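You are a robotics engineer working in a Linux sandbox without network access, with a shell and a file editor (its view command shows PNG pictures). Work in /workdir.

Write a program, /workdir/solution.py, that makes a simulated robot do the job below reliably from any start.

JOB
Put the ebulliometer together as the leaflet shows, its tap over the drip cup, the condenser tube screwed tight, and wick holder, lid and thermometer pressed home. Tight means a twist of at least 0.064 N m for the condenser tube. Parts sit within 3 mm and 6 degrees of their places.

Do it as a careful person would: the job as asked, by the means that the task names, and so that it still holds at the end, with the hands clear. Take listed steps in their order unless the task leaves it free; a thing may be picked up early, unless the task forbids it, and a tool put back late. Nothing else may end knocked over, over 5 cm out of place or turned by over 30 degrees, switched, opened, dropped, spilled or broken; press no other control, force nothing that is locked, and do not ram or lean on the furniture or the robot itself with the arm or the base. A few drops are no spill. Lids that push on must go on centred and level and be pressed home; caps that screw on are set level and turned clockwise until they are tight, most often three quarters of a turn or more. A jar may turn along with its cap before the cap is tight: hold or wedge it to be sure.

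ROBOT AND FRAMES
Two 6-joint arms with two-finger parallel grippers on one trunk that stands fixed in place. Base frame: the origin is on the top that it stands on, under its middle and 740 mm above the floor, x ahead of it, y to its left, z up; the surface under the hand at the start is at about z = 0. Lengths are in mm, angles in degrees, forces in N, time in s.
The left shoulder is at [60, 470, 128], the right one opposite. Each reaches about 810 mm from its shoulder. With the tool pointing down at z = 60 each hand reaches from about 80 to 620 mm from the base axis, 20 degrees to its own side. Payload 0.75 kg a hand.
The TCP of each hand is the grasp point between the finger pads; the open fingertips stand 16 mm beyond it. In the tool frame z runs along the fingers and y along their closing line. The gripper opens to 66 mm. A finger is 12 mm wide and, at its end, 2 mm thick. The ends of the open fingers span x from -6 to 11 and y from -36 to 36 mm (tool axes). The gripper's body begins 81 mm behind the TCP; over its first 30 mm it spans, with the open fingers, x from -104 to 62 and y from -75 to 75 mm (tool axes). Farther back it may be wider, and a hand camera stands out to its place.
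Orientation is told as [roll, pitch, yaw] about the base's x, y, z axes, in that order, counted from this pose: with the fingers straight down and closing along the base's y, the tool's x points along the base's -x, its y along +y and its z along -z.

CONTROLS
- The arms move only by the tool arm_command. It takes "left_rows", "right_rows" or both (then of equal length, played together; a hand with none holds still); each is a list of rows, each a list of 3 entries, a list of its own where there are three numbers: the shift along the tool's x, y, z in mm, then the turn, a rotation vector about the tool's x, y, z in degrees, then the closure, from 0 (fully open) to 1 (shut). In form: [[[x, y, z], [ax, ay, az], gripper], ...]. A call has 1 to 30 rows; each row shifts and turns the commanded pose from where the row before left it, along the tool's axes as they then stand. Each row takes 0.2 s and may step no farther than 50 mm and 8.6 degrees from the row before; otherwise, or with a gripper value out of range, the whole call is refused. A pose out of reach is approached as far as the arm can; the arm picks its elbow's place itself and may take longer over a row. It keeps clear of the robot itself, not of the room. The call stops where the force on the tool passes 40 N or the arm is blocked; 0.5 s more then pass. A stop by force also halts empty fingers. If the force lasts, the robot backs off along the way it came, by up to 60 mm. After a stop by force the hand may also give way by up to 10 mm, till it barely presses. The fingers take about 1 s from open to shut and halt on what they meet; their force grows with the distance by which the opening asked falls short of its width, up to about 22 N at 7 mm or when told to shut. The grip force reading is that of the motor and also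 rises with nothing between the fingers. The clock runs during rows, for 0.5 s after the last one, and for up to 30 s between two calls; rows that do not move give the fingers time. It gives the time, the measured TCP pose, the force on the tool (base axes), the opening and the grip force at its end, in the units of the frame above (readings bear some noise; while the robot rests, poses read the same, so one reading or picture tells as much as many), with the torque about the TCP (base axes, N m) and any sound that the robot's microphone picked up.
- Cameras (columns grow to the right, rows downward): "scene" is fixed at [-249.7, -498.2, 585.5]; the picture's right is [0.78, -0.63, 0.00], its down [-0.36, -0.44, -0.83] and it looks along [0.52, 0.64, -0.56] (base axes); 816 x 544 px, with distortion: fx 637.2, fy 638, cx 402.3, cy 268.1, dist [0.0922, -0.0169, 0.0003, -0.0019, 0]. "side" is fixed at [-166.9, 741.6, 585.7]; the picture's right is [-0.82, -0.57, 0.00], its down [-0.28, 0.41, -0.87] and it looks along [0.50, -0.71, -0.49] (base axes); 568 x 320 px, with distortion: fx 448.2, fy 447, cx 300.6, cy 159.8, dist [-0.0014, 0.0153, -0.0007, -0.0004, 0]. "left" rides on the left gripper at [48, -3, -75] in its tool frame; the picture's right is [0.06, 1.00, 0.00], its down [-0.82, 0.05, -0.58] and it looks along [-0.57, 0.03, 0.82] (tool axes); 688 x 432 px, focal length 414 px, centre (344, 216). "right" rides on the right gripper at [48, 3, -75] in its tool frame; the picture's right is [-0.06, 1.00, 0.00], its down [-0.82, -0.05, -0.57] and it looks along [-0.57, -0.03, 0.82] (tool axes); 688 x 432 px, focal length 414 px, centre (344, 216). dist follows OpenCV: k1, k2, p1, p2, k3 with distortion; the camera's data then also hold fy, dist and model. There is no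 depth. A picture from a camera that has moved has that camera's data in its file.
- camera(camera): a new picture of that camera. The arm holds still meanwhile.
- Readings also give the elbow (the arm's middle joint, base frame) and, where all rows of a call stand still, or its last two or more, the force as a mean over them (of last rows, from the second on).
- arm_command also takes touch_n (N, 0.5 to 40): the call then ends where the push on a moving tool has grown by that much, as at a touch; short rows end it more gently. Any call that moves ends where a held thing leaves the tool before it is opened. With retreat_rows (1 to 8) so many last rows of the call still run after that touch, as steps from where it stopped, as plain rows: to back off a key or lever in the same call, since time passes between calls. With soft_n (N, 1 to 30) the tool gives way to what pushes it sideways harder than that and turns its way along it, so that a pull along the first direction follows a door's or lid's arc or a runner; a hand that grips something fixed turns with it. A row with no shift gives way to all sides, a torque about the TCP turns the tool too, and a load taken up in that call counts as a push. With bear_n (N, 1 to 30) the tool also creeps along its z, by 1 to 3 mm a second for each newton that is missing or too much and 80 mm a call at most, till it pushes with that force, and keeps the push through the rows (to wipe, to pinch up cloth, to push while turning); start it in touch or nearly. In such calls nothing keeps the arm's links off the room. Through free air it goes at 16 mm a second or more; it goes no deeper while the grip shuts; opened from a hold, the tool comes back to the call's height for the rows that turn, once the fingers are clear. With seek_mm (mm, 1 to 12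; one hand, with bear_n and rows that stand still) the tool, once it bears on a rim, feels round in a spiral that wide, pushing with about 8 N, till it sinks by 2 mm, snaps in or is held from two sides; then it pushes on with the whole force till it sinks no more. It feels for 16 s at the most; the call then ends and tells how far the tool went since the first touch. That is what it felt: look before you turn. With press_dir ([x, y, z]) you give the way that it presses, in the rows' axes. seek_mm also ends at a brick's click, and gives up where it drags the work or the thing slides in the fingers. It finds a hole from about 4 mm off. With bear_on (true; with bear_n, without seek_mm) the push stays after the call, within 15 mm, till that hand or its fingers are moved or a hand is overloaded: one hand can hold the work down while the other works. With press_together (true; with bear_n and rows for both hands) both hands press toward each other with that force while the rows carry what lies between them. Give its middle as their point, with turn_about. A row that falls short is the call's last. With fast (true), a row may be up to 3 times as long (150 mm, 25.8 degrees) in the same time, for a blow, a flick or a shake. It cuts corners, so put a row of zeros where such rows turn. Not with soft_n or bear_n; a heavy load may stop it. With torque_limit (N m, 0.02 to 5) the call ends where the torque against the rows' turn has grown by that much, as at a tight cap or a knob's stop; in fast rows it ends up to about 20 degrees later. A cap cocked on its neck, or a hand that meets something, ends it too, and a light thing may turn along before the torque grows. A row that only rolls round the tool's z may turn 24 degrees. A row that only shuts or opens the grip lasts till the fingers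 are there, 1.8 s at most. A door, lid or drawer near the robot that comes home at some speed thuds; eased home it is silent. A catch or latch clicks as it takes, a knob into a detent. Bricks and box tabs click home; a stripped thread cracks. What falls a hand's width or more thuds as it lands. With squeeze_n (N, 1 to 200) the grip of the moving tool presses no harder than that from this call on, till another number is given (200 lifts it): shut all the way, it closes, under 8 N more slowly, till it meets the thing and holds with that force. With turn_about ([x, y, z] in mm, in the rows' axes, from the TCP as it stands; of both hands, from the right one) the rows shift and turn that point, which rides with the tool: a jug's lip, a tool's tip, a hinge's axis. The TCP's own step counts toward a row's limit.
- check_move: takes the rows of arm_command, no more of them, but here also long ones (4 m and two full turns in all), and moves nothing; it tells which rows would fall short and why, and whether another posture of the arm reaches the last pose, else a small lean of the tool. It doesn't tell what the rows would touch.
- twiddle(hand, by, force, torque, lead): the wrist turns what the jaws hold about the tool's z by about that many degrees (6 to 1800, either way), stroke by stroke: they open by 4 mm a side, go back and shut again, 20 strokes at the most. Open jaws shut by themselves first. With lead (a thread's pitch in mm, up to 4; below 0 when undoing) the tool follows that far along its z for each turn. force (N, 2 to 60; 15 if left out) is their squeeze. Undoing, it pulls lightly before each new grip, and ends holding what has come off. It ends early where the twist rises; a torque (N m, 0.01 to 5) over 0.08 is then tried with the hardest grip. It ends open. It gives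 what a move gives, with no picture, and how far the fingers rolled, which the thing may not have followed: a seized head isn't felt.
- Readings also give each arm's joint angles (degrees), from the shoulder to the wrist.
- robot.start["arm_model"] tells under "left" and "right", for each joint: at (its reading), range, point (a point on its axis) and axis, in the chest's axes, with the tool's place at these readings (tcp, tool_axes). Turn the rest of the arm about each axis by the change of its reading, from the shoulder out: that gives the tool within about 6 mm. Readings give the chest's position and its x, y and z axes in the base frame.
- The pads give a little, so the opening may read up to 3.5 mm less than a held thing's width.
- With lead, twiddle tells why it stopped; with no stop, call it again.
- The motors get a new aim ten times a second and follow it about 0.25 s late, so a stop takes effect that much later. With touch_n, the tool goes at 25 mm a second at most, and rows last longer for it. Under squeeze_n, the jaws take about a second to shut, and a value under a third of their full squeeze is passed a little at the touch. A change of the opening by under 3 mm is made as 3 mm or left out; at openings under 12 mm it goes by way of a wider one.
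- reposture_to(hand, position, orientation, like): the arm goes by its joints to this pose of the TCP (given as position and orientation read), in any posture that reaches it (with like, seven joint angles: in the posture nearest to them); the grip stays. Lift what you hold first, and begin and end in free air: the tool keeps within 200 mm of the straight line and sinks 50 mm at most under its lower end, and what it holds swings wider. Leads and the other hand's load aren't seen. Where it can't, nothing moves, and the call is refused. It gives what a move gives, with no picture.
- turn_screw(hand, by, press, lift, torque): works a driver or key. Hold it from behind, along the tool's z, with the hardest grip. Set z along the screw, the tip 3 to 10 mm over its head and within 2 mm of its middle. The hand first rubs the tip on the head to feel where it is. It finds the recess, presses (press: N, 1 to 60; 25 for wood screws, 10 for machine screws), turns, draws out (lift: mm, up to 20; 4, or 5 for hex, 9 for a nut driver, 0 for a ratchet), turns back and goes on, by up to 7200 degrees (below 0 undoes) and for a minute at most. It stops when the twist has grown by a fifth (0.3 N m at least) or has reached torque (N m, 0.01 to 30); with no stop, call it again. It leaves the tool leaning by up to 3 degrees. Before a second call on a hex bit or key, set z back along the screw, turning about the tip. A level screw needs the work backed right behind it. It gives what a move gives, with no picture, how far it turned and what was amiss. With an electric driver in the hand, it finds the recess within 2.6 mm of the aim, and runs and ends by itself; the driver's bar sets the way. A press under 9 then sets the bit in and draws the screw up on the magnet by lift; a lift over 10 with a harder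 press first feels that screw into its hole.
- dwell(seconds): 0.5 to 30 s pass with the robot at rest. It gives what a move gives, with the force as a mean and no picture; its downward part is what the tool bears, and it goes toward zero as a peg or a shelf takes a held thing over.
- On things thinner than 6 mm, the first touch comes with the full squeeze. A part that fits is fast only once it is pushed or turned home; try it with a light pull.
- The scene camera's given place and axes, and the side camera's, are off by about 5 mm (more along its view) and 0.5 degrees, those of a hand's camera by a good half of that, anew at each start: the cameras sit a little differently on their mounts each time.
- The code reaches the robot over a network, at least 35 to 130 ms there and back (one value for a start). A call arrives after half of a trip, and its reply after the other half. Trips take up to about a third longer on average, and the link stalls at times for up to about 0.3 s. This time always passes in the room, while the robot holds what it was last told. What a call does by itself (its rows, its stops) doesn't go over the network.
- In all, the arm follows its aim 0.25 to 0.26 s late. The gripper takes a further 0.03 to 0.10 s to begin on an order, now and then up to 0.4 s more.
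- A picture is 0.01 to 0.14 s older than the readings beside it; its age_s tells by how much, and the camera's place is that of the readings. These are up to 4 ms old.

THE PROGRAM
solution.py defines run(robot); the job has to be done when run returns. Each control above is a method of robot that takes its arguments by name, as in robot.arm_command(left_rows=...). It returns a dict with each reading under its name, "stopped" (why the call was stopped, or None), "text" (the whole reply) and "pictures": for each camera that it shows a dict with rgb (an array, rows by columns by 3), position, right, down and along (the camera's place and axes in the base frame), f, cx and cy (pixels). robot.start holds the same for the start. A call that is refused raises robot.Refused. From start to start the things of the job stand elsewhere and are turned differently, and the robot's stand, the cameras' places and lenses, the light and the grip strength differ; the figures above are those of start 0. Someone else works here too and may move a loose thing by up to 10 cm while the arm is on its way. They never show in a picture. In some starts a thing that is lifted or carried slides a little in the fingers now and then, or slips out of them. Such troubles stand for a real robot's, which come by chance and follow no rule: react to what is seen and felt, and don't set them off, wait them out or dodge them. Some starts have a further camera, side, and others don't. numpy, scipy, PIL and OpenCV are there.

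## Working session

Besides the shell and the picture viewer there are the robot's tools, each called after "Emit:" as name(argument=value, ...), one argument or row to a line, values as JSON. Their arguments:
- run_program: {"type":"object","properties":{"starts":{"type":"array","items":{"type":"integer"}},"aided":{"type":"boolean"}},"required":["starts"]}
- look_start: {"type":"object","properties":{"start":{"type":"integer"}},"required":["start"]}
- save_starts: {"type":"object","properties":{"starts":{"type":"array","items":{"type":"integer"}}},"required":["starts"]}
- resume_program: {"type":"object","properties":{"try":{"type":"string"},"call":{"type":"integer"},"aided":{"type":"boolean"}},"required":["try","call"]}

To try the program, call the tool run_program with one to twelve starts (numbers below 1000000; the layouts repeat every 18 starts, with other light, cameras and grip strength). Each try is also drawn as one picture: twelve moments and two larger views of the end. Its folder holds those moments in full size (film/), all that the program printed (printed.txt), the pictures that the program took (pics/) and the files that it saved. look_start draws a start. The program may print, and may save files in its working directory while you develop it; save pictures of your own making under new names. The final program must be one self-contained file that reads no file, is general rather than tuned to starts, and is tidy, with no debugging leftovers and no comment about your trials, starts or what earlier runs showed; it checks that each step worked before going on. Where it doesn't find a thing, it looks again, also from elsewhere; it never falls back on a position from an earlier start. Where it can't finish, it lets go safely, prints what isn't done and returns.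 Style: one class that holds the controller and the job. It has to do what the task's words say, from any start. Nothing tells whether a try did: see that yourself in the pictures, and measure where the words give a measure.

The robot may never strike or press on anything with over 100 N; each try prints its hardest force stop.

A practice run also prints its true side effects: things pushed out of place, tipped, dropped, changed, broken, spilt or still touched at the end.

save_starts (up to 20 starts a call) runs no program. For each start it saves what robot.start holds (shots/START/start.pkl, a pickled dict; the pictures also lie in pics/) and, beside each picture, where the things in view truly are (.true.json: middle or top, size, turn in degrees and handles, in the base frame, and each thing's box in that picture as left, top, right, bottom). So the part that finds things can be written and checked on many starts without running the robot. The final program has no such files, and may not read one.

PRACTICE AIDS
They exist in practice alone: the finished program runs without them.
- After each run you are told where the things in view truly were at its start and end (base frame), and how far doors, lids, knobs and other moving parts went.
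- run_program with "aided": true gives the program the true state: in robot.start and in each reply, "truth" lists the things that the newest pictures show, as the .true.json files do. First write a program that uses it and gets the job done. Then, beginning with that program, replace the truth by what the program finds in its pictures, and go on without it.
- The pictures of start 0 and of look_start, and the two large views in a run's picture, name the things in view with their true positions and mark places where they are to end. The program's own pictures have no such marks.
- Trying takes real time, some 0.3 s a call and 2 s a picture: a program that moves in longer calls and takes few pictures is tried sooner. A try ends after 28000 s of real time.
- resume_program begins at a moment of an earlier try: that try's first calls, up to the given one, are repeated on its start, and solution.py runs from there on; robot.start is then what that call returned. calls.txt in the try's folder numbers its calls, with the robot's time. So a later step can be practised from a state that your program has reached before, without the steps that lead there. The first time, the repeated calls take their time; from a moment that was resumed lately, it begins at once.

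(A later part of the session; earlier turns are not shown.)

View /workdir/runs/029_start113/film.png

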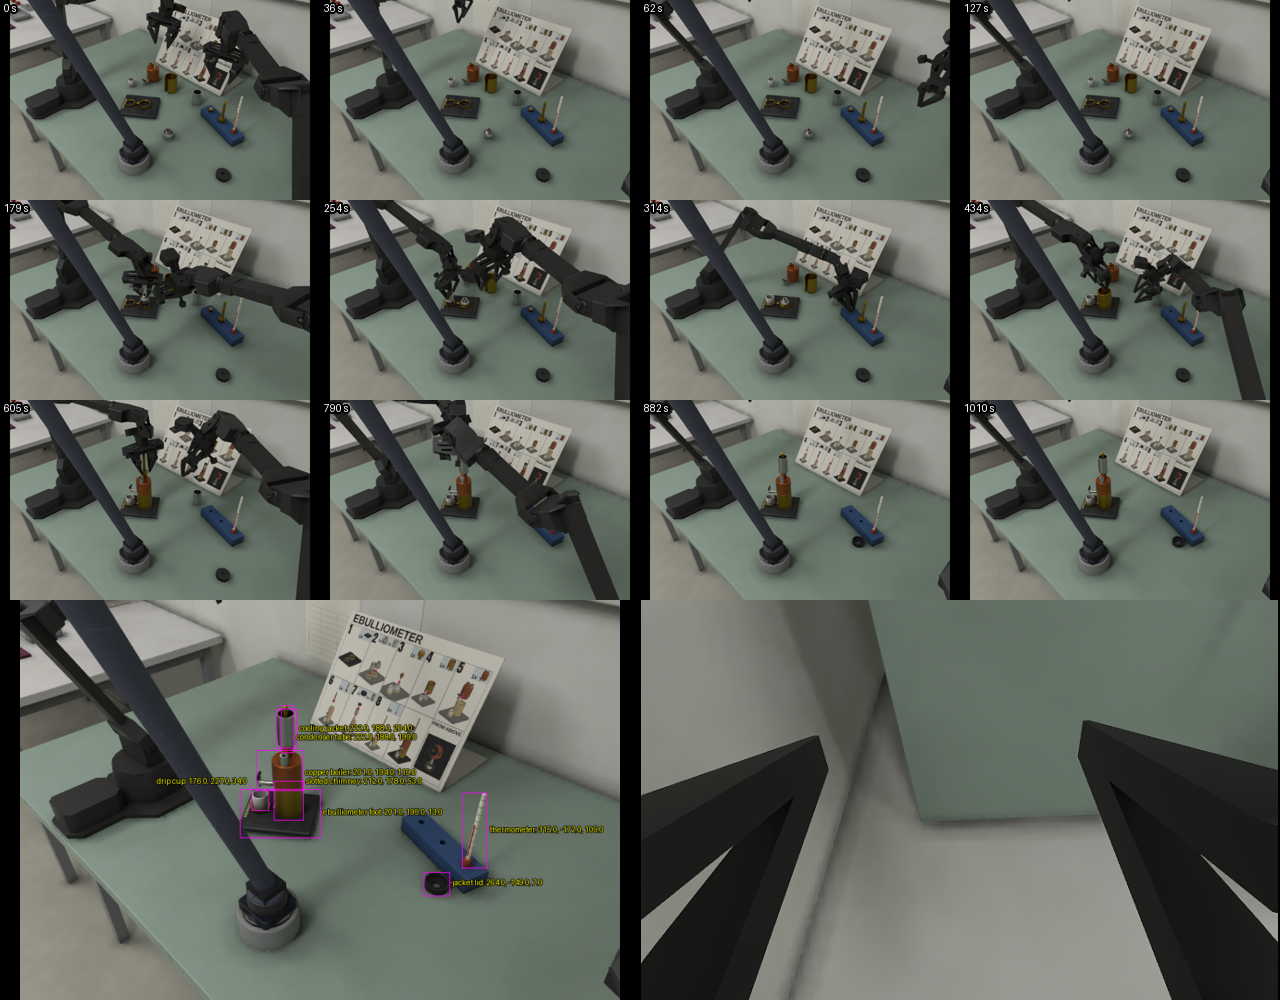

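```bash
cd /workdir && ls && wc -l src/*.py && cat build.sh && cat tools/ed.py
```

```text
__pycache__
build.sh
exp
pics
runs
shots
solution.py
src
start0
tools
view
  188 src/a_geometry.py
  214 src/b_shapes.py
  184 src/c_pictures.py
  367 src/d_estimate.py
  275 src/e_motion.py
  526 src/f_skills.py
    4 src/z_run.py
 1758 total
#!/bin/bash
# build.sh [experiment file]
cd /workdir
if [ -n "$1" ]; then cat src/[a-y]_*.py tools/devlib.py tools/dev.py "$1" > solution.py; else
python3 - <<'PY'
import glob,re
s=''.join(open(f).read() for f in sorted(glob.glob('src/[a-z]_*.py')))
s=s.replace('    def note(self, *words):\n        pass\n','')
s=re.sub(r'\n *self\.note\(.*','',s)
s=re.sub(r'\n{4,}','\n\n\n',s)
open('solution.py','w').write(s.rstrip()+'\n')
PY
fi
python3 -m py_compile solution.py
def sub(f,a,b,c=1):
    s=open(f).read();assert s.count(a)>=1,(f,a);open(f,'w').write(s.replace(a,b) if c==0 else s.replace(a,b,c))
def cut(f,a,b,new=''):
    s=open(f).read();i=s.index(a);j=s.index(b,i) if b else len(s);open(f,'w').write(s[:i]+new+s[j:])
ga,sh,pi,d,e,f='src/a_geometry.py','src/b_shapes.py','src/c_pictures.py','src/d_estimate.py','src/e_motion.py','src/f_skills.py'
```

```bash
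cd /workdir && cat src/f_skills.py
```

```text
    # ------------------------------------------------------------ watching a part

    def seat(self, name):
        return self.where(STEPS[name].base) @ STEPS[name].seat

    def misfit(self, name):
        """The twist of a part from its seat; a round part has no turn."""
        offset = inv(self.seat(name)) @ self.where(name)
        yaw = 0 if SHAPES[name].round else np.arctan2(offset[1, 0], offset[0, 0])
        return np.r_[offset[:3, 3], -offset[1, 2], offset[0, 2], yaw]

    def misfit_slopes(self, name):
        base = STEPS[name].base
        return self.slopes(name) - adjoint(inv(self.where(name)) @ self.where(base)) @ self.slopes(base)

    def doubt(self, slopes):
        """The uncertainty of a twist as one length."""
        return np.sqrt(np.diag(slopes @ self.cov @ slopes.T) @ [1, 1, 0.4, 8 ** 2, 8 ** 2, 15 ** 2])

    def look_at(self, hand, name, used):
        """Takes the picture that tells most about a part and its seat. It keeps off the places already
        used, and well off those from which the part did not show."""
        point = placed(self.seat(name), np.array([[0, 0, max(self.misfit(name)[2], 0) + 12]]))[0]
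        options = [joints for joints in self.lookouts(hand, point, (14, 27, 42), (170, 220, 290, 380))
                   if all(norm(joints - other) > apart for other, apart in used)]
        before, slopes, doubts = self.belief(), self.misfit_slopes(name), []
        for joints in options:
            view = SimpleNamespace(**vars(self.open_view[hand]))
            view.joints = {hand: joints, OTHER[hand]: self.joints(OTHER[hand])}
            view.gaps = self.gaps()
            self.drift(view.joints)
            self.foresee(view, STEPS[name].base)
            self.foresee(view, name)
            doubts.append(self.doubt(slopes) * (1 + 0.03 * norm(joints - self.joints(hand))))
            self.restore(before)
        for index in np.argsort(doubts)[:4]:
            if self.route(hand, options[index]):
                self.travel(hand, options[index])
                fit = self.look(hand)[name]
                used.append((options[index], 0.35 if fit and fit.support > GOOD_SUPPORT else 0.7))
                return

    def inspect(self, hand, name, enough, least=1):
        """Looks at a part from the side till its offset from its seat is known; tells if it is."""
        used = []
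        for count in range(4):
            if count >= least and self.doubt(self.misfit_slopes(name)) < enough:
                return True
            self.look_at(hand, name, used)
        return self.doubt(self.misfit_slopes(name)) < enough + 0.5

    # ------------------------------------------------------------ planning a grip

    def effort(self, hand, tools, gap, ignore=()):
        """A price for tool poses that grows near obstacles and the joints' limits."""
        joints = self.joints_for(hand, tools)
        margin = np.degrees(joint_margin(joints))
        prices = np.full(margin.shape, np.inf)
        reached = margin > 1.5
        if reached.any():
            balls = arm_balls(self.frames(hand, joints[reached]), gap)
            room = self.room(hand, balls, ignore, PARKED)
            crowding = (np.exp(-room.clip(0) / (1 + 0.3 * balls[..., 3])) * balls[..., 3] / 4).sum(-1)
            prices[reached] = np.where(room.min(-1) > -1, crowding + 6 * np.exp(-margin[reached] / 9), np.inf)
        return prices

    def access(self, hand, tools, gap, ignore=()):
        """The price of reaching each tool pose, and the shift of the tool from which it is best reached."""
        prices = np.array([sum(self.effort(hand, tools @ pose(share * way), gap, ignore) for share in (0.5, 1)) / 2
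                           for way in WAYS_IN])
        for blind in self.blind:
            offsets = inv(blind) @ tools
            prices += 8 * ((norm(offsets[..., :3, 3], axis=-1) < 20) & (offsets[..., 2, 2] > 0.8))
        return self.effort(hand, tools, gap, ignore) + prices.min(0), WAYS_IN[prices.argmin(0)]

    def plan(self, name, start, goal, arrival, any_turn):
        """The hand and grip that take a part best from one pose to another, and its turn there."""
        gap, best = min(OPEN, STEPS[name].width + 22), SimpleNamespace(price=np.inf)
        leans = (LEANS if is_upright(start) else HEADINGS)[:, None]
        holds = grips(STEPS[name].tips, leans, HEADINGS)
        fingertips = np.array([(x, y * gap / 2, 16) for x in (-2, 8) for y in (-1, 1)])
        lowest = placed(start @ holds, fingertips)[..., 2].min(-1)
        holds = inv(start) @ shift(z=(1.5 - lowest).clip(0, 6)) @ start @ holds
        for hand in SIDE:
            taking, ways = self.access(hand, start @ holds, gap)
            taking += self.effort(hand, shift(z=LIFT) @ start @ holds, gap, [name]) + 0.8 * leans ** 2
            leaving = self.access(hand, goal @ holds, gap, [name])[0]
            leaving += self.effort(hand, goal @ arrival @ holds, gap, [name])
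            if name == "chimney":
                taking[:, abs(np.cos(HEADINGS)) > 0.8] = np.inf  # a finger would be on the slot
            for turn in range(len(HEADINGS) if any_turn else 1):
                prices = taking + np.roll(leaving, -turn, 1)
                index = np.unravel_index(prices.argmin(), prices.shape)
                if prices[index] < best.price:
                    best = SimpleNamespace(price=prices[index], hand=hand, grip=holds[index], way=ways[index], gap=gap,
                                           turn=spin(2, HEADINGS[turn] - HEADINGS[0]))
        return best

    def plan_fitting(self, name, start):
        return self.plan(name, start, self.seat(name), STEPS[name].arrival, SHAPES[name].round)

    def plan_stopover(self, name):
        """A free place on the table by way of which a part gets to its seat, with the grip that takes it there."""
        spots = np.array([(x, y, 8) for x in range(140, 420, 30) for y in range(-210, 211, 30)], float)
        apart = np.min([distance_to_shape(SHAPES[other], placed(inv(self.where(other)), spots))
                        for other in self.poses if other != name], 0)
        merit = np.minimum(apart, 110) - 0.15 * norm(spots[:, :2] - (230, 0), axis=1)
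        best = (np.inf, None, None)
        rests = [spin(2, yaw) for yaw in ([0] if SHAPES[name].round else HEADINGS[::4]) if name not in RACKED]
        if not is_upright(self.where(name)):
            centred = pose(-turned(TOPPLED[name][0], SHAPES[name].centre) * [1, 1, 0]) @ TOPPLED[name][0]
            rests += list(spin(2, HEADINGS[::4]) @ centred)
        for index in np.argsort(-merit)[:12:4]:
            for rest in rests:
                spot = shift(*spots[index, :2]) @ rest
                plan = self.plan(name, self.where(name), spot, shift(z=LIFT), SHAPES[name].round)
                if plan.price < best[0]:
                    kept, self.poses[name] = self.poses[name], spot
                    price = plan.price + self.plan_fitting(name, spot).price
                    self.poses[name] = kept
                    best = min(best, (price, spot, plan), key=lambda option: option[0])
            if best[0] < 25:
                break
        return best

    # ------------------------------------------------------------ taking and leaving

    def reach(self, name, plan):
        """Brings the open fingers round a thing, looking at it on the way."""
        hand = plan.hand
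        self.park(OTHER[hand])
        self.travel(hand, self.joints_for(hand, self.where(name) @ plan.grip @ pose(plan.way)))
        self.unsettle([name], spread(1.5, 0.2))
        self.confirm(name, plan)
        self.closure[hand] = 1 - plan.gap / OPEN
        for share in (0.6, 0.35, 0.15):
            tool = self.where(name) @ plan.grip @ pose(share * plan.way)
            self.step_to(hand, self.joints_for(hand, tool), pace=15, rest=0)
        self.settle(hand, self.where(name) @ plan.grip, PAD[:3, 3], 1.5, 1.5, 3)
        self.confirm(name, plan)
        self.settle(hand, self.where(name) @ plan.grip, PAD[:3, 3], 1.1, 1.1, 4)

    def confirm(self, name, plan):
        fit = self.look(plan.hand)[name]
        if not fit or fit.support < GOOD_SUPPORT:
            self.lost |= {name, "rack"} if name in RACKED and name not in self.origin else {name}
            self.blind.append(self.where(name) @ plan.grip)
            raise RuntimeError(f"the {name} does not show where it was")

    def holds(self, name):
        return abs(self.gap(self.holder[name]) - STEPS[name].width + 1.2) < 4

    def check_grip(self, name):
        if not self.holds(name):
            raise RuntimeError(f"the fingers do not hold the {name}")

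    def take(self, name, plan):
        hand = plan.hand
        self.note("plan", name, plan)
        self.reach(name, plan)
        self.origin[name] = self.where(name)
        self.hand_over(name, hand)
        self.set_gap(hand, 0, squeeze_n=STEPS[name].squeeze)
        self.poses[name] = shift(y=-(self.poses[name] @ plan.grip @ PAD)[1, 3]) @ self.poses[name]
        self.loosen(name, 0.5)
        self.check_grip(name)
        self.glide(hand, shift(z=LIFT) @ self.tool(hand), pace=8)
        self.check_grip(name)

    def loosen(self, name, slide):
        """Allows for a slide of a held thing along the pads."""
        doubt = np.diag(np.r_[1, 0.4, 1, radians([0.6, 1.5, 0.6])] * slide) ** 2
        self.unsettle([name], doubt, inv(self.poses[name]) @ PAD)

    def carry(self, name, frame):
        """Brings a held thing to a pose and sees how it then sits in the fingers."""
        hand = self.holder[name]
        self.travel(hand, self.joints_for(hand, self.tool_for(name, frame)))
        self.check_grip(name)
        self.loosen(name, 2.5)
        self.look(hand)

    def release(self, name):
        hand = self.holder[name]
        self.bear(name, [2, 0])
        self.hand_over(name, None)
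        self.set_gap(hand, min(OPEN, STEPS[name].width + 22))
        self.back_off(hand)
        self.unsettle([name], spread(1.2, 1.5, 1.5, 0 if SHAPES[name].round else 2))

    def back_off(self, hand):
        """Draws the loose fingers away, by the way that has most room, and opens them."""
        paths = [self.tool(hand) @ pose([way / 2, way]) for way in WAYS_OUT]
        paths = [path for path in paths if joint_margin(self.joints_for(hand, path[-1])) > -0.05]
        if paths:
            self.glide(hand, min(paths, key=lambda path: self.effort(hand, path, self.gap(hand)).sum())[-1], pace=10)
        self.set_gap(hand, OPEN)

    def put_down(self, name, frame):
        self.carry(name, shift(z=LIFT) @ frame)
        self.glide(self.holder[name], self.tool_for(name, shift(z=25) @ frame))
        self.feed(name, frame, 20 if name in RACKED and is_upright(frame) else 4)
        self.release(name)

    # ------------------------------------------------------------ fitting

    def tool_for(self, name, frame):
        """The tool pose at which a held thing has this pose."""
        return frame @ inv(self.poses[name])

    def feed(self, name, seat, entry):
        """Lowers a held part along the axis of a seat, in small steps, till it rests on something.
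        Above the entry it is steered; below, the fit guides it."""
        hand, up = self.holder[name], seat[:3, 2] if is_upright(seat) else Z

        def rise():
            return up @ (self.where(name) - seat)[:3, 3]

        behind, height = 0.0, rise()
        while height > -6 and behind < 12:
            stride = 3.0 if height > entry - 5 else np.clip(height - 8, 3, 12)
            aim = pose(-stride * up) @ (self.where(name) if height < entry - 4 else pose(height * up) @ seat)
            self.step_to(hand, self.joints_for(hand, self.tool_for(name, aim)), pace=15, rest=0)
            self.check_grip(name)
            sunk = height - rise()
            behind, height = max(behind + stride - sunk, 0), height - sunk
            self.note("feed", name, behind)
            if behind > 3.2 and sunk < 1 and height < entry + 3:
                self.bear(name, [8])
                sunk = height - rise()
                behind, height = 0.0, height - sunk
                if sunk < 1.5:
                    return

    def tool_slopes(self, hand):
        """How the tool shifts and turns, in the base's axes, with each joint."""
        tools = link_frames(hand, self.joints(hand) + np.vstack([np.zeros(6), 1e-5 * np.eye(6)]))[2]
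        return np.c_[tools[1:, :3, 3] - tools[0, :3, 3], untwist(tools[1:] @ inv(tools[0]))[:, 3:]] / 1e-5

    def bear(self, name, forces):
        """Pushes a held part straight down with each force in turn, by straining the soft joints."""
        hand = self.holder[name]
        start = self.tool(hand)
        for force in forces:
            tool, joints = self.tool(hand), self.joints(hand)
            wanted = force * np.r_[Z, np.cross((self.where(name) - tool)[:3, 3], Z)]
            felt = np.r_[self.reading[hand + "_contact_force"], 1000 * np.array(self.reading[hand + "_ft_torque"])]
            level = self.joints_for(hand, shift(z=tool[2, 3] - start[2, 3]) @ start)
            strain = self.tool_slopes(hand) @ (felt - wanted) / JOINT_STIFFNESS
            self.play(hand, np.linspace(joints, level + strain, 3), rest=1)
            self.lead[hand] = np.zeros(6)
            self.note("bear", name, force)

    def press(self, name):
        """Pushes harder and harder till the part snaps home, or the fingers slide down along it."""
        height = self.misfit(name)[2]
        for force in range(12, 37, 4):
            if self.misfit(name)[2] < -3 or self.snapped and force > STEPS[name].press:
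                break
            self.bear(name, [force])
        if not self.snapped:
            self.poses[name] = self.poses[name] @ shift(z=height - self.misfit(name)[2])
            self.allow_jump(name)

    def keep_in_sight(self, name, enough, least):
        """Goes no further with a held part whose offset from its seat cannot be seen."""
        if not self.inspect(self.watcher, name, enough, least):
            fit = self.look(self.watcher)["foot"]
            if fit and fit.support < GOOD_SUPPORT:
                self.lost.add("foot")
            raise RuntimeError(f"the {name} or its seat does not show")

    def has_sunk(self, name, height):
        """Whether a held part has snapped in, or is seen to be down to this height over its seat."""
        if self.snapped:
            return True
        self.loosen(name, 1)
        self.look(self.watcher)
        sure = self.inspect(self.watcher, name, 2, least=0)
        self.note("fed", name)
        return sure and self.misfit(name)[2] < height

    def insert(self, name):
        """Lowers a held part into its seat while the other hand watches; tries anew where it sticks."""
        hand, rule, turn = self.holder[name], STEPS[name], self.turn
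        self.carry(name, self.seat(name) @ rule.arrival @ turn)
        self.unsettle(self.built, spread(1.5, 0, 0, 0.7))
        self.keep_in_sight(name, 1.3, least=1)
        self.note("arrived", name)
        for aside in NUDGES:
            self.glide(hand, self.tool_for(name, self.seat(name) @ shift(z=rule.entry + 11) @ turn), pace=10)
            self.loosen(name, 0.4)
            self.look(self.watcher)
            if not self.inspect(self.watcher, name, 0.58):
                self.keep_in_sight(name, 1, least=1)
            self.note("hover", name)
            self.snapped = False
            self.feed(name, self.seat(name) @ shift(*aside) @ turn, rule.entry)
            self.jostle(0.7)
            home = self.has_sunk(name, rule.entry - 2.5 if rule.press else rule.rest + 2.5)
            if home and rule.press:
                self.press(name)
                self.note("pressed", name)
                home = self.has_sunk(name, 1)
            if home:
                return
            self.bear(name, [0])
            self.glide(hand, shift(z=rule.entry + 11 - self.misfit(name)[2]) @ self.tool(hand), pace=8)
            self.check_grip(name)
            self.loosen(name, 1.5)
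            self.jostle()
        raise RuntimeError(f"the {name} does not go in")

    def is_seated(self, name, rest=0.0):
        misfit = self.misfit(name)
        return (norm(misfit[:2]) < 3.2 and abs(misfit[2] - rest) < 2
                and norm(misfit[3:5]) < radians(5) and abs(misfit[5]) < radians(9))

    def pick_up(self, name):
        """Takes a part with a grip that suits its seat too; where there is none, by way of a stopover."""
        plan = self.plan_fitting(name, self.where(name))
        if plan.price > 20:
            price, spot, first = self.plan_stopover(name)
            if price < plan.price:
                self.take(name, first)
                self.put_down(name, spot @ first.turn)
                plan = self.plan_fitting(name, self.where(name))
        if plan.price == np.inf:
            raise RuntimeError(f"no hand can take the {name} to its seat")
        self.turn, self.watcher = plan.turn, OTHER[plan.hand]
        self.take(name, plan)

    def fit_part(self, name):
        """Puts a part in its seat, unless an earlier attempt has done so, and makes sure of it."""
        rule, self.subject = STEPS[name], name
        self.prepare()
        if not self.snapped and (rule.press or name in self.holder or not self.is_seated(name, rule.rest)):
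            if name not in self.holder:
                self.pick_up(name)
            self.insert(name)
            self.release(name)
            self.jostle()
        if self.snapped:
            self.assume(name, self.seat(name), spread(0.4, 0.2, 0.5, 0), rule.base)
        self.look(self.watcher)
        seen = self.snapped or self.inspect(self.watcher, name, 0.8, least=0) and self.is_seated(name, rule.rest)
        self.note("released", name)
        if not seen:
            self.lost.add(name)
            raise RuntimeError(f"the {name} does not show in its seat")
        self.built.append(name)
        self.snapped = False

    # ------------------------------------------------------------ screwing

    def plan_hold(self, name, holds, gap):
        """The hand that best takes hold of a fitted part, and which of these grips it uses."""
        best = SimpleNamespace(price=np.inf)
        for hand in SIDE:
            prices, ways = self.access(hand, self.where(name) @ holds, gap)
            index = prices.argmin()
            if prices[index] < best.price:
                best = SimpleNamespace(price=prices[index], hand=hand, grip=holds[index], way=ways[index], gap=gap)
        if best.price == np.inf:
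            raise RuntimeError(f"no hand reaches the {name}")
        return best

    def roll(self, hand, angle, rows, sink=0.0, **options):
        """Turns the wrist clockwise by so many degrees. Gives the twist that it then bears."""
        self.send(hand, [[[0, 0, sink / rows], [0, 0, angle / rows], self.closure[hand]]] * rows, **options)
        return -np.dot(self.reading[hand + "_ft_torque"], self.tool(hand)[:3, 2])

    def wrist(self, hand):
        return SIDE[hand] * self.reading[hand + "_joint angles"][-1]

    def wind(self, hand, angle):
        """Turns the open fingers round the collar to this angle of the wrist."""
        self.set_gap(hand, COLLAR_GAP)
        self.roll(hand, angle - self.wrist(hand), int(abs(angle - self.wrist(hand)) / 23) + 1)

    def track_boiler(self, hand):
        """Sees where the turning has taken tube, boiler and chimney."""
        self.unsettle(self.stack("tube"), spread(0.3, 1, 0.7, 0))
        self.unsettle(self.stack("boiler"), spread(0.6, 0.1, 0.2, 4))
        self.unsettle(self.stack("chimney"), spread(0.6, 0.1, 0.2, 2))
        self.look(hand)

    def tighten(self, hand):
        """Turns the collar, stroke by stroke, till it bears the twist. Ends with the collar in the fingers."""
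        idle = 0.04
        for _ in range(8):
            self.wind(hand, -135)
            self.track_boiler(OTHER[hand])
            collar = self.where("tube") @ COLLAR
            self.settle(hand, pose(collar[:3, 3], self.tool(hand)[:3, :3]), 12 * Z, 1.2, 1.5, 3)
            self.set_gap(hand, 0, squeeze_n=200)
            twisting = self.roll(hand, 270, 30, 0.75 * PITCH, torque_limit=0.12)
            self.note("stroke", "tube", (twisting, self.wrist(hand)))
            if not self.reading["stopped"] and twisting < idle + 0.07:
                idle = (idle + twisting) / 2
                continue
            for _ in range(10):
                if twisting > idle + TIGHT:
                    return True
                twisting = self.roll(hand, 2.5, 1)
                self.note("snug", "tube", (twisting, self.wrist(hand)))
        return False

    def boiler_offset(self):
        """How far the boiler stands off the middle of the foot's ring, and its tap off the line to the cup."""
        offset = inv(self.where("foot")) @ self.where("boiler")
        return offset[:2, 3], np.arctan2(offset[1, 0], offset[0, 0])

    def align(self, hand, yaws):
        """With the boiler or its tube in the fingers, turns it to each yaw in turn till it is in line; lets go."""
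        self.track_boiler(OTHER[hand])
        for name in self.stack("boiler"):
            self.hand_over(name, hand)
        for yaw in yaws:
            aside, turn = self.boiler_offset()
            self.note("back", "boiler", (*aside, np.degrees(turn)))
            if yaw == 0 and abs(turn) < radians(1.5) and norm(aside) < 1.2:
                break
            centred = pose(-0.7 * self.where("foot")[:3, :2] @ aside) @ self.where("boiler")
            self.glide(hand, self.tool_for("boiler", centred @ spin(2, np.clip(yaw - turn, -0.35, 0.35))))
            self.track_boiler(OTHER[hand])
        for name in self.stack("boiler"):
            self.hand_over(name, None)
        self.set_gap(hand, min(OPEN, self.gap(hand) + 14))
        self.back_off(hand)
        self.track_boiler(OTHER[hand])

    def screw_tube(self):
        """Screws the tube tight, then turns back the boiler and, by way of its tap, the chimney."""
        self.subject = "tube"
        self.prepare()
        plan = self.plan_hold("tube", COLLAR @ pointing(HEADINGS, 0), COLLAR_GAP)
        self.note("plan", "tube", plan)
        self.reach("tube", plan)
        self.look_at(OTHER[plan.hand], "tube", [])
        tight = self.tighten(plan.hand)
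        self.roll(plan.hand, -3, 1)
        self.align(plan.hand, (SLOT_PLAY, 0, 0, 0))
        self.inspect(OTHER[plan.hand], "tube", 0.8)
        self.note("screwed", "chimney", (*self.boiler_offset()[0], np.degrees(self.boiler_offset()[1])))
        if not tight or not self.is_seated("tube"):
            raise RuntimeError("the tube is not screwed home")

    def aim_tap(self):
        """Sees whether the tap is still over the cup, and turns the boiler by its body if it is not."""
        self.subject = "boiler"
        self.prepare()
        plan = self.plan_hold("boiler", grips(STEPS["boiler"].tips, LEANS[:, None], HEADINGS).reshape(-1, 4, 4), OPEN)
        watcher = OTHER[plan.hand]
        self.park(plan.hand)
        self.jostle()
        self.inspect(watcher, "boiler", 0.5, least=2)
        self.note("tap", "boiler", (*self.boiler_offset()[0], np.degrees(self.boiler_offset()[1])))
        if abs(self.boiler_offset()[1]) > YAW_LIMIT:
            self.reach("boiler", plan)
            self.look_at(watcher, "boiler", [])
            self.set_gap(plan.hand, 0, squeeze_n=200)
            self.align(plan.hand, (0, 0, 0, 0))
            self.note("tap", "boiler", (*self.boiler_offset()[0], np.degrees(self.boiler_offset()[1])))
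        if abs(self.boiler_offset()[1]) > YAW_LIMIT:
            raise RuntimeError("the tap is not over the middle of the cup")

    # ------------------------------------------------------------ the whole job

    def free_hands(self):
        """Opens the hands that hold no loose part, as after a mishap."""
        for name in list(self.holder):
            fitted = self.snapped or name in self.built
            if fitted or not self.holds(name):
                self.hand_over(name, None)
                if not fitted:
                    self.lost.add(name)
        for hand in SIDE:
            if hand not in self.holder.values() and self.gap(hand) < OPEN - 2:
                self.set_gap(hand, min(OPEN, self.gap(hand) + 15))
                self.back_off(hand)

    def prepare(self):
        """Makes a clean start for a step: sets down what is still held and finds what has gone astray."""
        for name, hand in list(self.holder.items()):
            if name in RACKED:
                self.park(hand)
            else:
                self.put_down(name, self.origin[name])
        for name in SEARCH_ORDER:
            if name in self.lost and name not in self.holder:
                self.relocate(name)

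    def attempt(self, action, *arguments):
        for _ in range(5):
            try:
                self.free_hands()
                action(*arguments)
                return True
            except (RuntimeError, ValueError, self.robot.Refused) as trouble:
                print(f"Trying again: {trouble}.")
                self.note("TROUBLE", "", trouble)
        return False

    def put_back(self):
        for name in list(self.holder):
            self.put_down(name, self.origin[name])

    def assemble(self):
        to_do = [("finding the parts", self.survey)] + [(f"fitting the {name}", self.fit_part, name) for name in STEPS]
        to_do.insert(list(STEPS).index("jacket") + 1, ("screwing the tube tight", self.screw_tube))
        to_do.append(("setting the tap over the cup", self.aim_tap))
        while to_do and self.attempt(*to_do[0][1:]):
            to_do.pop(0)
            self.note("CHECKPOINT", "")
        self.attempt(self.put_back)
        for hand in SIDE:
            self.attempt(self.park, hand)
        if to_do:
            print(f"Not done: {', '.join(entry[0] for entry in to_do)}.")
        else:
            print("The ebulliometer is assembled.")

    def note(self, *words):
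        pass
```

```bash
cd /workdir && cat src/d_estimate.py
```

```text
# ---------------------------------------------------------------- the job

ARM_DOUBT = np.r_[7, 7, 5, radians([0.2, 0.2, 0.3, 0.7, 0.7, 0.7, 1.5, 2.5, 2.5]),
                  0.5, 0.5, 0.5, radians([0.12, 0.12, 0.12]), 3, 3, 3, radians([0.3, 0.3, 0.3])]
START_DOUBT = np.diag(np.r_[ARM_DOUBT, ARM_DOUBT, np.zeros(6 * len(SHAPES))] ** 2)
SLOTS = {"left": slice(0, 24), "right": slice(24, 48),  # where each arm and thing lies in the filter's state
         **{name: slice(48 + 6 * index, 54 + 6 * index) for index, name in enumerate(SHAPES)}}

RACKED = ("tube", "thermometer", "wick")
RACK_DEPTH = {"tube": 22, "thermometer": 16, "wick": 23}
SEARCH_ORDER = ("foot", "rack", "leaflet", "boiler", "chimney", "lid", "cup", "jacket", "lamp", *RACKED)
GOOD_SUPPORT = 0.5  # the share of its edges that a thing must show in a picture
FAINT = {"lamp": 0.82, "jacket": 0.92, "tube": 0.92, "thermometer": 0.9}  # these show fewer of theirs
SURE = 0.8  # the evidence that ends a search
YAWS = spin(2, radians(np.arange(0, 360, 4)))
# Where a hand stands to see the table: heading from its shoulder toward the middle, reach of the
# tool, its own heading from there, and its lean.
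SWEEP = np.array([(-10, 220, -120, -10), (20, 260, -140, -10), (40, 260, -120, -10), (80, 270, -120, -10),
                  (100, 330, -80, -10), (90, 400, -100, -10), (60, 330, -60, -10), (20, 400, -100, -10),
                  (20, 330, 40, -10), (30, 340, 40, 15), (70, 400, 160, -10), (62, 270, 0, 10)], float)

WALL_AHEAD, WALL_RIGHT = 700.0, -660.0
LIFT = 45.0
LEANS, HEADINGS = radians(np.arange(0, 80, 15)), radians(np.arange(-180, 180, 15))
WAYS_OUT = np.array([(0, 0, -55), (48, 0, -22), (-48, 0, -22)], float)
WAYS_IN = WAYS_OUT[:2]  # from these the hand's camera sees what is to be gripped

# How far a fitted part can shift (mm) and turn (degrees) in its seat.
PLAY = {"foot": (0.8, 0.4), "lamp": (0.5, 0), "cup": (0.5, 0), "chimney": (0.4, 1), "boiler": (0.4, 1.5),
        "jacket": (0.3, 0)}
NUDGES = [(0, 0), (0, 0), (1.2, 0), (-1, 0.8)]  # the aim of each try at a seat
COLLAR, COLLAR_GAP, PITCH = shift(z=31.5), 32.0, 1.5
TIGHT = 0.18  # N m over the idle twist; leaves a margin for the friction of the joints
SLOT_PLAY, YAW_LIMIT = radians(7), radians(3.5)  # of the tap in the chimney's slot, and over the cup


class Assembler:
    def __init__(self, robot):
        self.robot = robot
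        self.reading = robot.start
        self.rng = np.random.default_rng(0)
        self.error = {hand: np.zeros(24) for hand in SIDE}
        self.posture = {hand: self.joints(hand) for hand in SIDE}
        self.poses = {}  # in the base frame, or in the tool frame of the hand that holds the thing
        self.holder = {}
        self.votes = {}  # for each of the YAWS of a thing, how well it has matched the pictures
        self.built = ["foot"]
        self.subject = None  # the part that is being worked on
        self.open_view = {}
        self.lost = set()
        self.origin = {}  # where each part was picked up
        self.turn = np.eye(4)  # how the part in hand is to be turned on its seat
        self.watcher = "left"  # the hand that watches it
        self.snapped = False  # whether it was heard to snap in
        self.blind = []  # grips on the way to which a thing did not show
        self.closure = {hand: 0.0 for hand in SIDE}
        self.lead = {hand: np.zeros(6) for hand in SIDE}  # how far the commanded joints are ahead of the real ones
        self.cov = START_DOUBT.copy()

    # ------------------------------------------------------------ what is known

    def joints(self, hand):
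        axes = Rotation.from_euler("xyz", self.reading[hand + "_orientation"], degrees=True).as_matrix()
        return solve_joints(hand, pose(self.reading[hand + "_position"], axes) @ DOWN)

    def gap(self, hand):
        return self.reading[hand + "_finger_gap"]

    def gaps(self):
        return {hand: self.gap(hand) for hand in SIDE}

    def frames(self, hand, joints=None):
        return true_frames(hand, self.joints(hand) if joints is None else joints, self.error[hand])

    def tool(self, hand):
        return self.frames(hand)[2]

    def where(self, name, joints=None):
        hand = self.holder.get(name)
        if hand is None:
            return self.poses[name]
        return self.frames(hand, joints and joints[hand])[2] @ self.poses[name]

    def slopes(self, name, joints=None):
        """How a thing twists, in its own frame, with each entry of the filter's state."""
        slopes = np.zeros((6, len(self.cov)))
        slopes[:, SLOTS[name]] = np.eye(6)
        hand = self.holder.get(name)
        if hand:
            slopes[:, SLOTS[hand]] = adjoint(inv(self.poses[name])) @ error_slopes(
                hand, joints[hand] if joints else self.joints(hand), self.error[hand])[0]
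        return slopes

    def assume(self, name, frame, doubt, on=None):
        """Starts the estimate of a thing anew; it shares the uncertainty of the thing it is on."""
        self.poses[name] = frame
        self.holder.pop(name, None)
        self.votes[name] = np.zeros(len(YAWS))
        slopes = np.zeros((6, len(self.cov)))
        if on:
            slopes[:, SLOTS[on]] = adjoint(inv(frame) @ self.poses[on])
        self.rebase(name, slopes, doubt)

    def rebase(self, name, slopes, doubt):
        slot = SLOTS[name]
        self.cov[slot] = slopes @ self.cov
        self.cov[:, slot] = self.cov @ slopes.T
        self.cov[slot, slot] += doubt

    def hand_over(self, name, hand):
        """From now on a thing rides with this hand or, with None, stays where it is."""
        self.drift({side: self.joints(side) for side in SIDE})
        frame, slopes = self.where(name), self.slopes(name)
        self.holder.pop(name, None)
        if hand:
            self.holder[name] = hand
            frame = inv(self.tool(hand)) @ frame
            slopes[:, SLOTS[hand]] -= adjoint(inv(frame)) @ error_slopes(hand, self.joints(hand), self.error[hand])[0]
        self.poses[name] = frame
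        self.rebase(name, slopes, 0)

    def unsettle(self, names, doubt, centre=np.eye(4)):
        """Allows for a common move of these things about a frame that is given in the first one's."""
        slopes = np.zeros((len(self.cov), 6))
        for name in names:
            slopes[SLOTS[name]] = adjoint(inv(self.where(name)) @ self.where(names[0]) @ centre)
        self.cov = self.cov + slopes @ doubt @ slopes.T

    def stack(self, name):
        """A thing and the fitted parts that stand on it."""
        return [name] + [part for rider in self.built[1:] if STEPS[rider].base == name for part in self.stack(rider)]

    def jostle(self, scale=1.0):
        """Allows for the play that the fitted parts have in their seats."""
        for name, (across, yaw) in PLAY.items():
            if name in self.built:
                self.unsettle(self.stack(name), spread(scale * across, 0, 0, scale * yaw))

    def drift(self, joints):
        """The part of an arm's error that belongs to its posture fades as the arm moves."""
        for hand in SIDE:
            keep = np.exp(-norm(joints[hand] - self.posture[hand]) / 0.8)
            index = SLOTS[hand].start + np.arange(12, 18)
            self.error[hand][12:18] *= keep
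            self.cov[index] *= keep
            self.cov[:, index] *= keep
            self.cov[index, index] += (1 - keep ** 2) * ARM_DOUBT[12:18] ** 2
        self.posture = joints

    def absorb(self, slopes, fit, floor):
        gain = self.cov @ slopes.T @ inv(np.eye(6) + fit.information @ (slopes @ self.cov @ slopes.T + floor))
        self.cov = self.cov - gain @ fit.information @ slopes @ self.cov
        self.cov = (self.cov + self.cov.T) / 2
        step = gain @ fit.pull
        self.error = {hand: error + step[SLOTS[hand]] for hand, error in self.error.items()}
        self.poses = {name: frame @ twist(step[SLOTS[name]]) for name, frame in self.poses.items()}

    def belief(self):
        return deepcopy((self.cov, self.error, self.poses, self.votes, self.posture))

    def restore(self, belief):
        self.cov, self.error, self.poses, self.votes, self.posture = deepcopy(belief)

    # ------------------------------------------------------------ seeing

    def add_view(self, picture, hand):
        view = make_view(picture, hand, {side: self.joints(side) for side in SIDE}, self.gaps())
        if view.gaps[hand] > OPEN - 2:
            self.observe_fingers(view)
            self.open_view[hand] = view
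        mask_fingers(view, MOUNT[hand] @ twist(self.error[hand][18:]))
        return view

    def observe_fingers(self, view):
        """The open fingers show how the camera sits on the hand."""
        frame = inv(MOUNT[view.hand] @ twist(self.error[view.hand][18:]))
        samples = finger_shape(view.gaps[view.hand]).samples
        samples = samples[view.free[pixel_index(view, project(view, placed(frame, samples[:, :3])))]]
        slopes = np.zeros((6, len(self.cov)))
        slopes[:, SLOTS[view.hand]][:, 18:] = -adjoint(inv(frame))
        floor = spread(0.7, tilt=0.4)
        prior = slopes @ self.cov @ slopes.T + floor
        fit = self.best_fit(view, frame, lambda _: (samples[:, :3], samples[:, 3:6]), prior)
        if fit and fit.support > GOOD_SUPPORT:
            self.absorb(slopes, fit, floor)

    def camera(self, view):
        return self.frames(view.hand, view.joints[view.hand])[3]

    def unhidden(self, view, name, points):
        """The indices of those points of a thing that neither the robot nor another thing hides."""
        other, camera = OTHER[view.hand], self.camera(view)
        balls = np.vstack([FIXED_BALLS, arm_balls(self.frames(other, view.joints[other]), view.gaps[other])])
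        index = np.flatnonzero(~hidden_by_balls(balls, points, camera[:3, 3]).any(1))
        for blocker in self.poses.keys() - {name}:
            local, solid = inv(self.where(blocker, view.joints)), SHAPES[blocker]
            targets, source = placed(local, points[index]), (local @ camera)[:3, 3]
            if hidden_by_balls(np.array([[*solid.centre, solid.radius]]), targets, source).any():
                index = index[~hidden_by_shape(solid, targets, source)]
        return index

    def visible_edges(self, view, name, frame):
        """Points and directions of the edges that show when a thing has this pose before the camera."""
        form, eye = SHAPES[name], inv(frame)[:3, 3]
        points = edge_points(form.samples, eye)
        seen = placed(frame, points)
        index = np.flatnonzero((seen[:, 2] > 25) & view.free[pixel_index(view, project(view, seen))])
        if len(index):
            index = index[~hidden_by_shape(form, points[index], eye)]
            index = index[self.unhidden(view, name, placed(self.camera(view), seen[index]))]
        return points[index], form.samples[index, 3:6]

    def best_fit(self, view, frame, edges_at, prior):
        points, directions = edges_at(frame)
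        if len(points) < 14:
            return None
        fits = []
        starts = search_twists(view, frame, points, directions, prior, self.rng)
        if starts.any():
            points, directions = edges_at(frame @ twist(starts[0]))
        if len(points) < 14:
            return None
        for start in starts:
            fit = fit_edges(view, frame, points, directions, prior, start)
            fit.merit = fit.support - 0.004 * fit.twist @ solve(prior + 1e-12 * np.eye(6), fit.twist)
            fits.append(fit)
        return max(fits, key=lambda fit: fit.merit)

    def sighting(self, view, name):
        """The pose of a thing before the camera, its slopes and the error that any one picture leaves."""
        frame = inv(self.camera(view)) @ self.where(name, view.joints)
        centre = placed(frame, SHAPES[name].centre[None])[0]
        if norm(centre) > 900 or (abs(centre[:2]) > (0.85, 0.55) * centre[2:] + 1.3 * SHAPES[name].radius).any():
            return None
        slopes = self.slopes(name, view.joints)
        slopes[:, SLOTS[view.hand]] -= adjoint(inv(frame)) @ error_slopes(
            view.hand, view.joints[view.hand], self.error[view.hand])[1]
        sight = np.r_[centre @ frame[:3, :3], 0, 0, 0]
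        floor = spread(0.1 + 0.0005 * norm(centre), tilt=0.25) * (25 if name == "leaflet" else 1)
        return frame, slopes, floor + np.outer(sight, sight) * 0.006 ** 2

    def vote(self, view, name, frame):
        """Counts what a picture says for each turn of a thing about its axis, and turns the thing
        if another one than its own is ahead. Tells if it did."""
        tolerance = max(1.5, 0.8 * view.focal / norm(placed(frame, SHAPES[name].centre[None])))
        votes = self.votes[name] + [turn_support(view, option, *self.visible_edges(view, name, option), tolerance)
                                    for option in frame @ YAWS]
        best = votes.argmax() if votes.max() > votes[[-2, -1, 0, 1, 2]].max() + 1.5 else 0
        self.votes[name] = np.roll(votes - votes.max(), -best).clip(-40)
        if best:
            for poses in (self.poses, self.origin):
                if name in poses:
                    poses[name] = poses[name] @ YAWS[best]
            self.rebase(name, adjoint(inv(YAWS[best])) @ np.eye(len(self.cov))[SLOTS[name]], spread(1, 0, 0, 4))
        return best != 0

    def observe(self, view, name, voting=True):
        """Fits a thing to a picture and, if it fits, corrects all that is known. Gives the fit, or
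        None where too little of the thing shows."""
        self.drift(view.joints)
        sighting = self.sighting(view, name)
        if sighting is None:
            return None
        frame, slopes, floor = sighting
        fit = self.best_fit(view, frame, partial(self.visible_edges, view, name), slopes @ self.cov @ slopes.T + floor)
        if fit is None:
            return None
        fit.support /= FAINT.get(name, 1)
        if fit.support > 0.4 and voting and name in ("chimney", "boiler") and name not in self.built:
            if self.vote(view, name, frame @ twist(fit.twist)):
                return self.observe(view, name, False)
        if fit.support > GOOD_SUPPORT:
            self.absorb(slopes, fit, floor)
        return fit

    def foresee(self, view, name):
        """Narrows the uncertainty as a picture that is yet to be taken would."""
        sighting = self.sighting(view, name)
        if sighting:
            frame, slopes, floor = sighting
            points, directions = self.visible_edges(view, name, frame)
            if len(points) > 25:
                rates = edge_slopes(view, frame, points, directions)[2]
                noise = (0.6 + (2 * MODEL_ERROR * view.focal / norm(frame[:3, 3])) ** 2) * (1 + len(points) / 150)
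                self.absorb(slopes, SimpleNamespace(information=rates.T @ rates / noise, pull=np.zeros(6)), floor)

    def allow_jump(self, name):
        if name in self.holder:
            self.loosen(name, 4)
        else:
            self.unsettle([name], spread(4, 1.5, 2), pose(SHAPES[name].centre))

    def watch(self, view, name):
        """Observes a thing, and allows for a jump where a pose well off its estimate fits clearly better.
        Such a pose stays in doubt till further pictures bear it out."""
        before = self.belief()
        fit = self.observe(view, name)
        if fit and fit.support < 0.75:
            after = self.belief()
            self.restore(before)
            self.allow_jump(name)
            wide = self.observe(view, name, False)
            if wide and wide.support > max(fit.support + 0.12, GOOD_SUPPORT + 0.1):
                self.allow_jump(name)
                return wide
            self.restore(after)
        return fit

    def observe_all(self, view):
        """Observes the best known things first and the subject last."""
        variances = self.cov.diagonal()
        names = sorted(self.poses, key=lambda name: (name == self.subject, variances[SLOTS[name]].sum()))
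        return {name: (self.watch if name == self.subject else self.observe)(view, name) for name in names}

    def evidence(self, name, views):
        """How well the pictures bear out the assumed pose of a thing; they refine it on the way."""
        total = 0.0
        for view in views:
            fit = self.observe(view, name)
            if fit:
                total += (fit.support - GOOD_SUPPORT) * min(1.0, 2.5 * fit.count / len(SHAPES[name].samples))
            if total < -0.2:
                break
        return total

    def candidates(self, name, last, views, toppled):
        """Poses that a thing may have: its last one, in its seat, in the rack, or on the table, there also
        toppled. Each comes with its doubt in level axes, what it stands on, and the pictures."""
        if last is not None:
            yield last, spread(2, 1, 2), None, views
        if name in self.origin:
            rule = STEPS[name]
            yield self.seat(name) @ shift(z=rule.entry / 2), spread(2, rule.entry / 2, 4), rule.base, views
        if name in RACKED and "rack" in self.poses:
            for x in (-65, 0, 65):
                hole = self.poses["rack"] @ shift(x, 0, RACK_DEPTH[name])
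                if all(norm(hole - self.where(other)) > 30 for other in RACKED if other in self.poses):
                    yield hole, spread(0.5, 5 if toppled else 0.4, 0.4, 0), "rack", views
        guesses = [(support, frame, view) for rest in [np.eye(4)] * (name not in RACKED) + toppled for view in views
                   for support, frame in guess_poses(view, self.camera(view), SHAPES[name], rest,
                                                     partial(self.unhidden, view, name), self.rng)
                   if self.is_plausible(name, frame)]
        for _, frame, view in sorted(guesses, key=lambda guess: -guess[0])[:12 + 5 * len(toppled)]:
            doubt = spread(15, 0.05, 0.05, 6 * (not SHAPES[name].round)) if is_upright(frame) else spread(8, 1, 2.5, 6)
            yield frame, doubt, None, [view] + [other for other in views if other is not view]

    def find(self, name, views, toppled):
        """Keeps the pose of a thing that the pictures bear out best. Gives its evidence, or 0 without one."""
        last = self.poses.pop(name, None)
        before, best, most = self.belief(), None, 0.3 if toppled else 0.15
        for frame, doubt, on, pictures in self.candidates(name, last, views, toppled):
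            level = adjoint(inv(pose(axes=frame[:3, :3])))
            self.assume(name, frame, level @ doubt @ level.T, on)
            total = self.evidence(name, pictures)
            if total > most:
                best, most = self.belief(), total
            self.restore(before)
        self.restore(best or before)
        return most if best else 0

    def is_plausible(self, name, frame):
        """A thing does not stand where another one does, and the leaflet faces the robot."""
        if name == "leaflet" and frame[:3, 1] @ frame[:3, 3] < 0:
            return False
        return all(distance_to_shape(SHAPES[other], placed(inv(self.where(other)), frame[None, :3, 3] + 14 * Z))[0] > 0
                   for other in self.poses)
```

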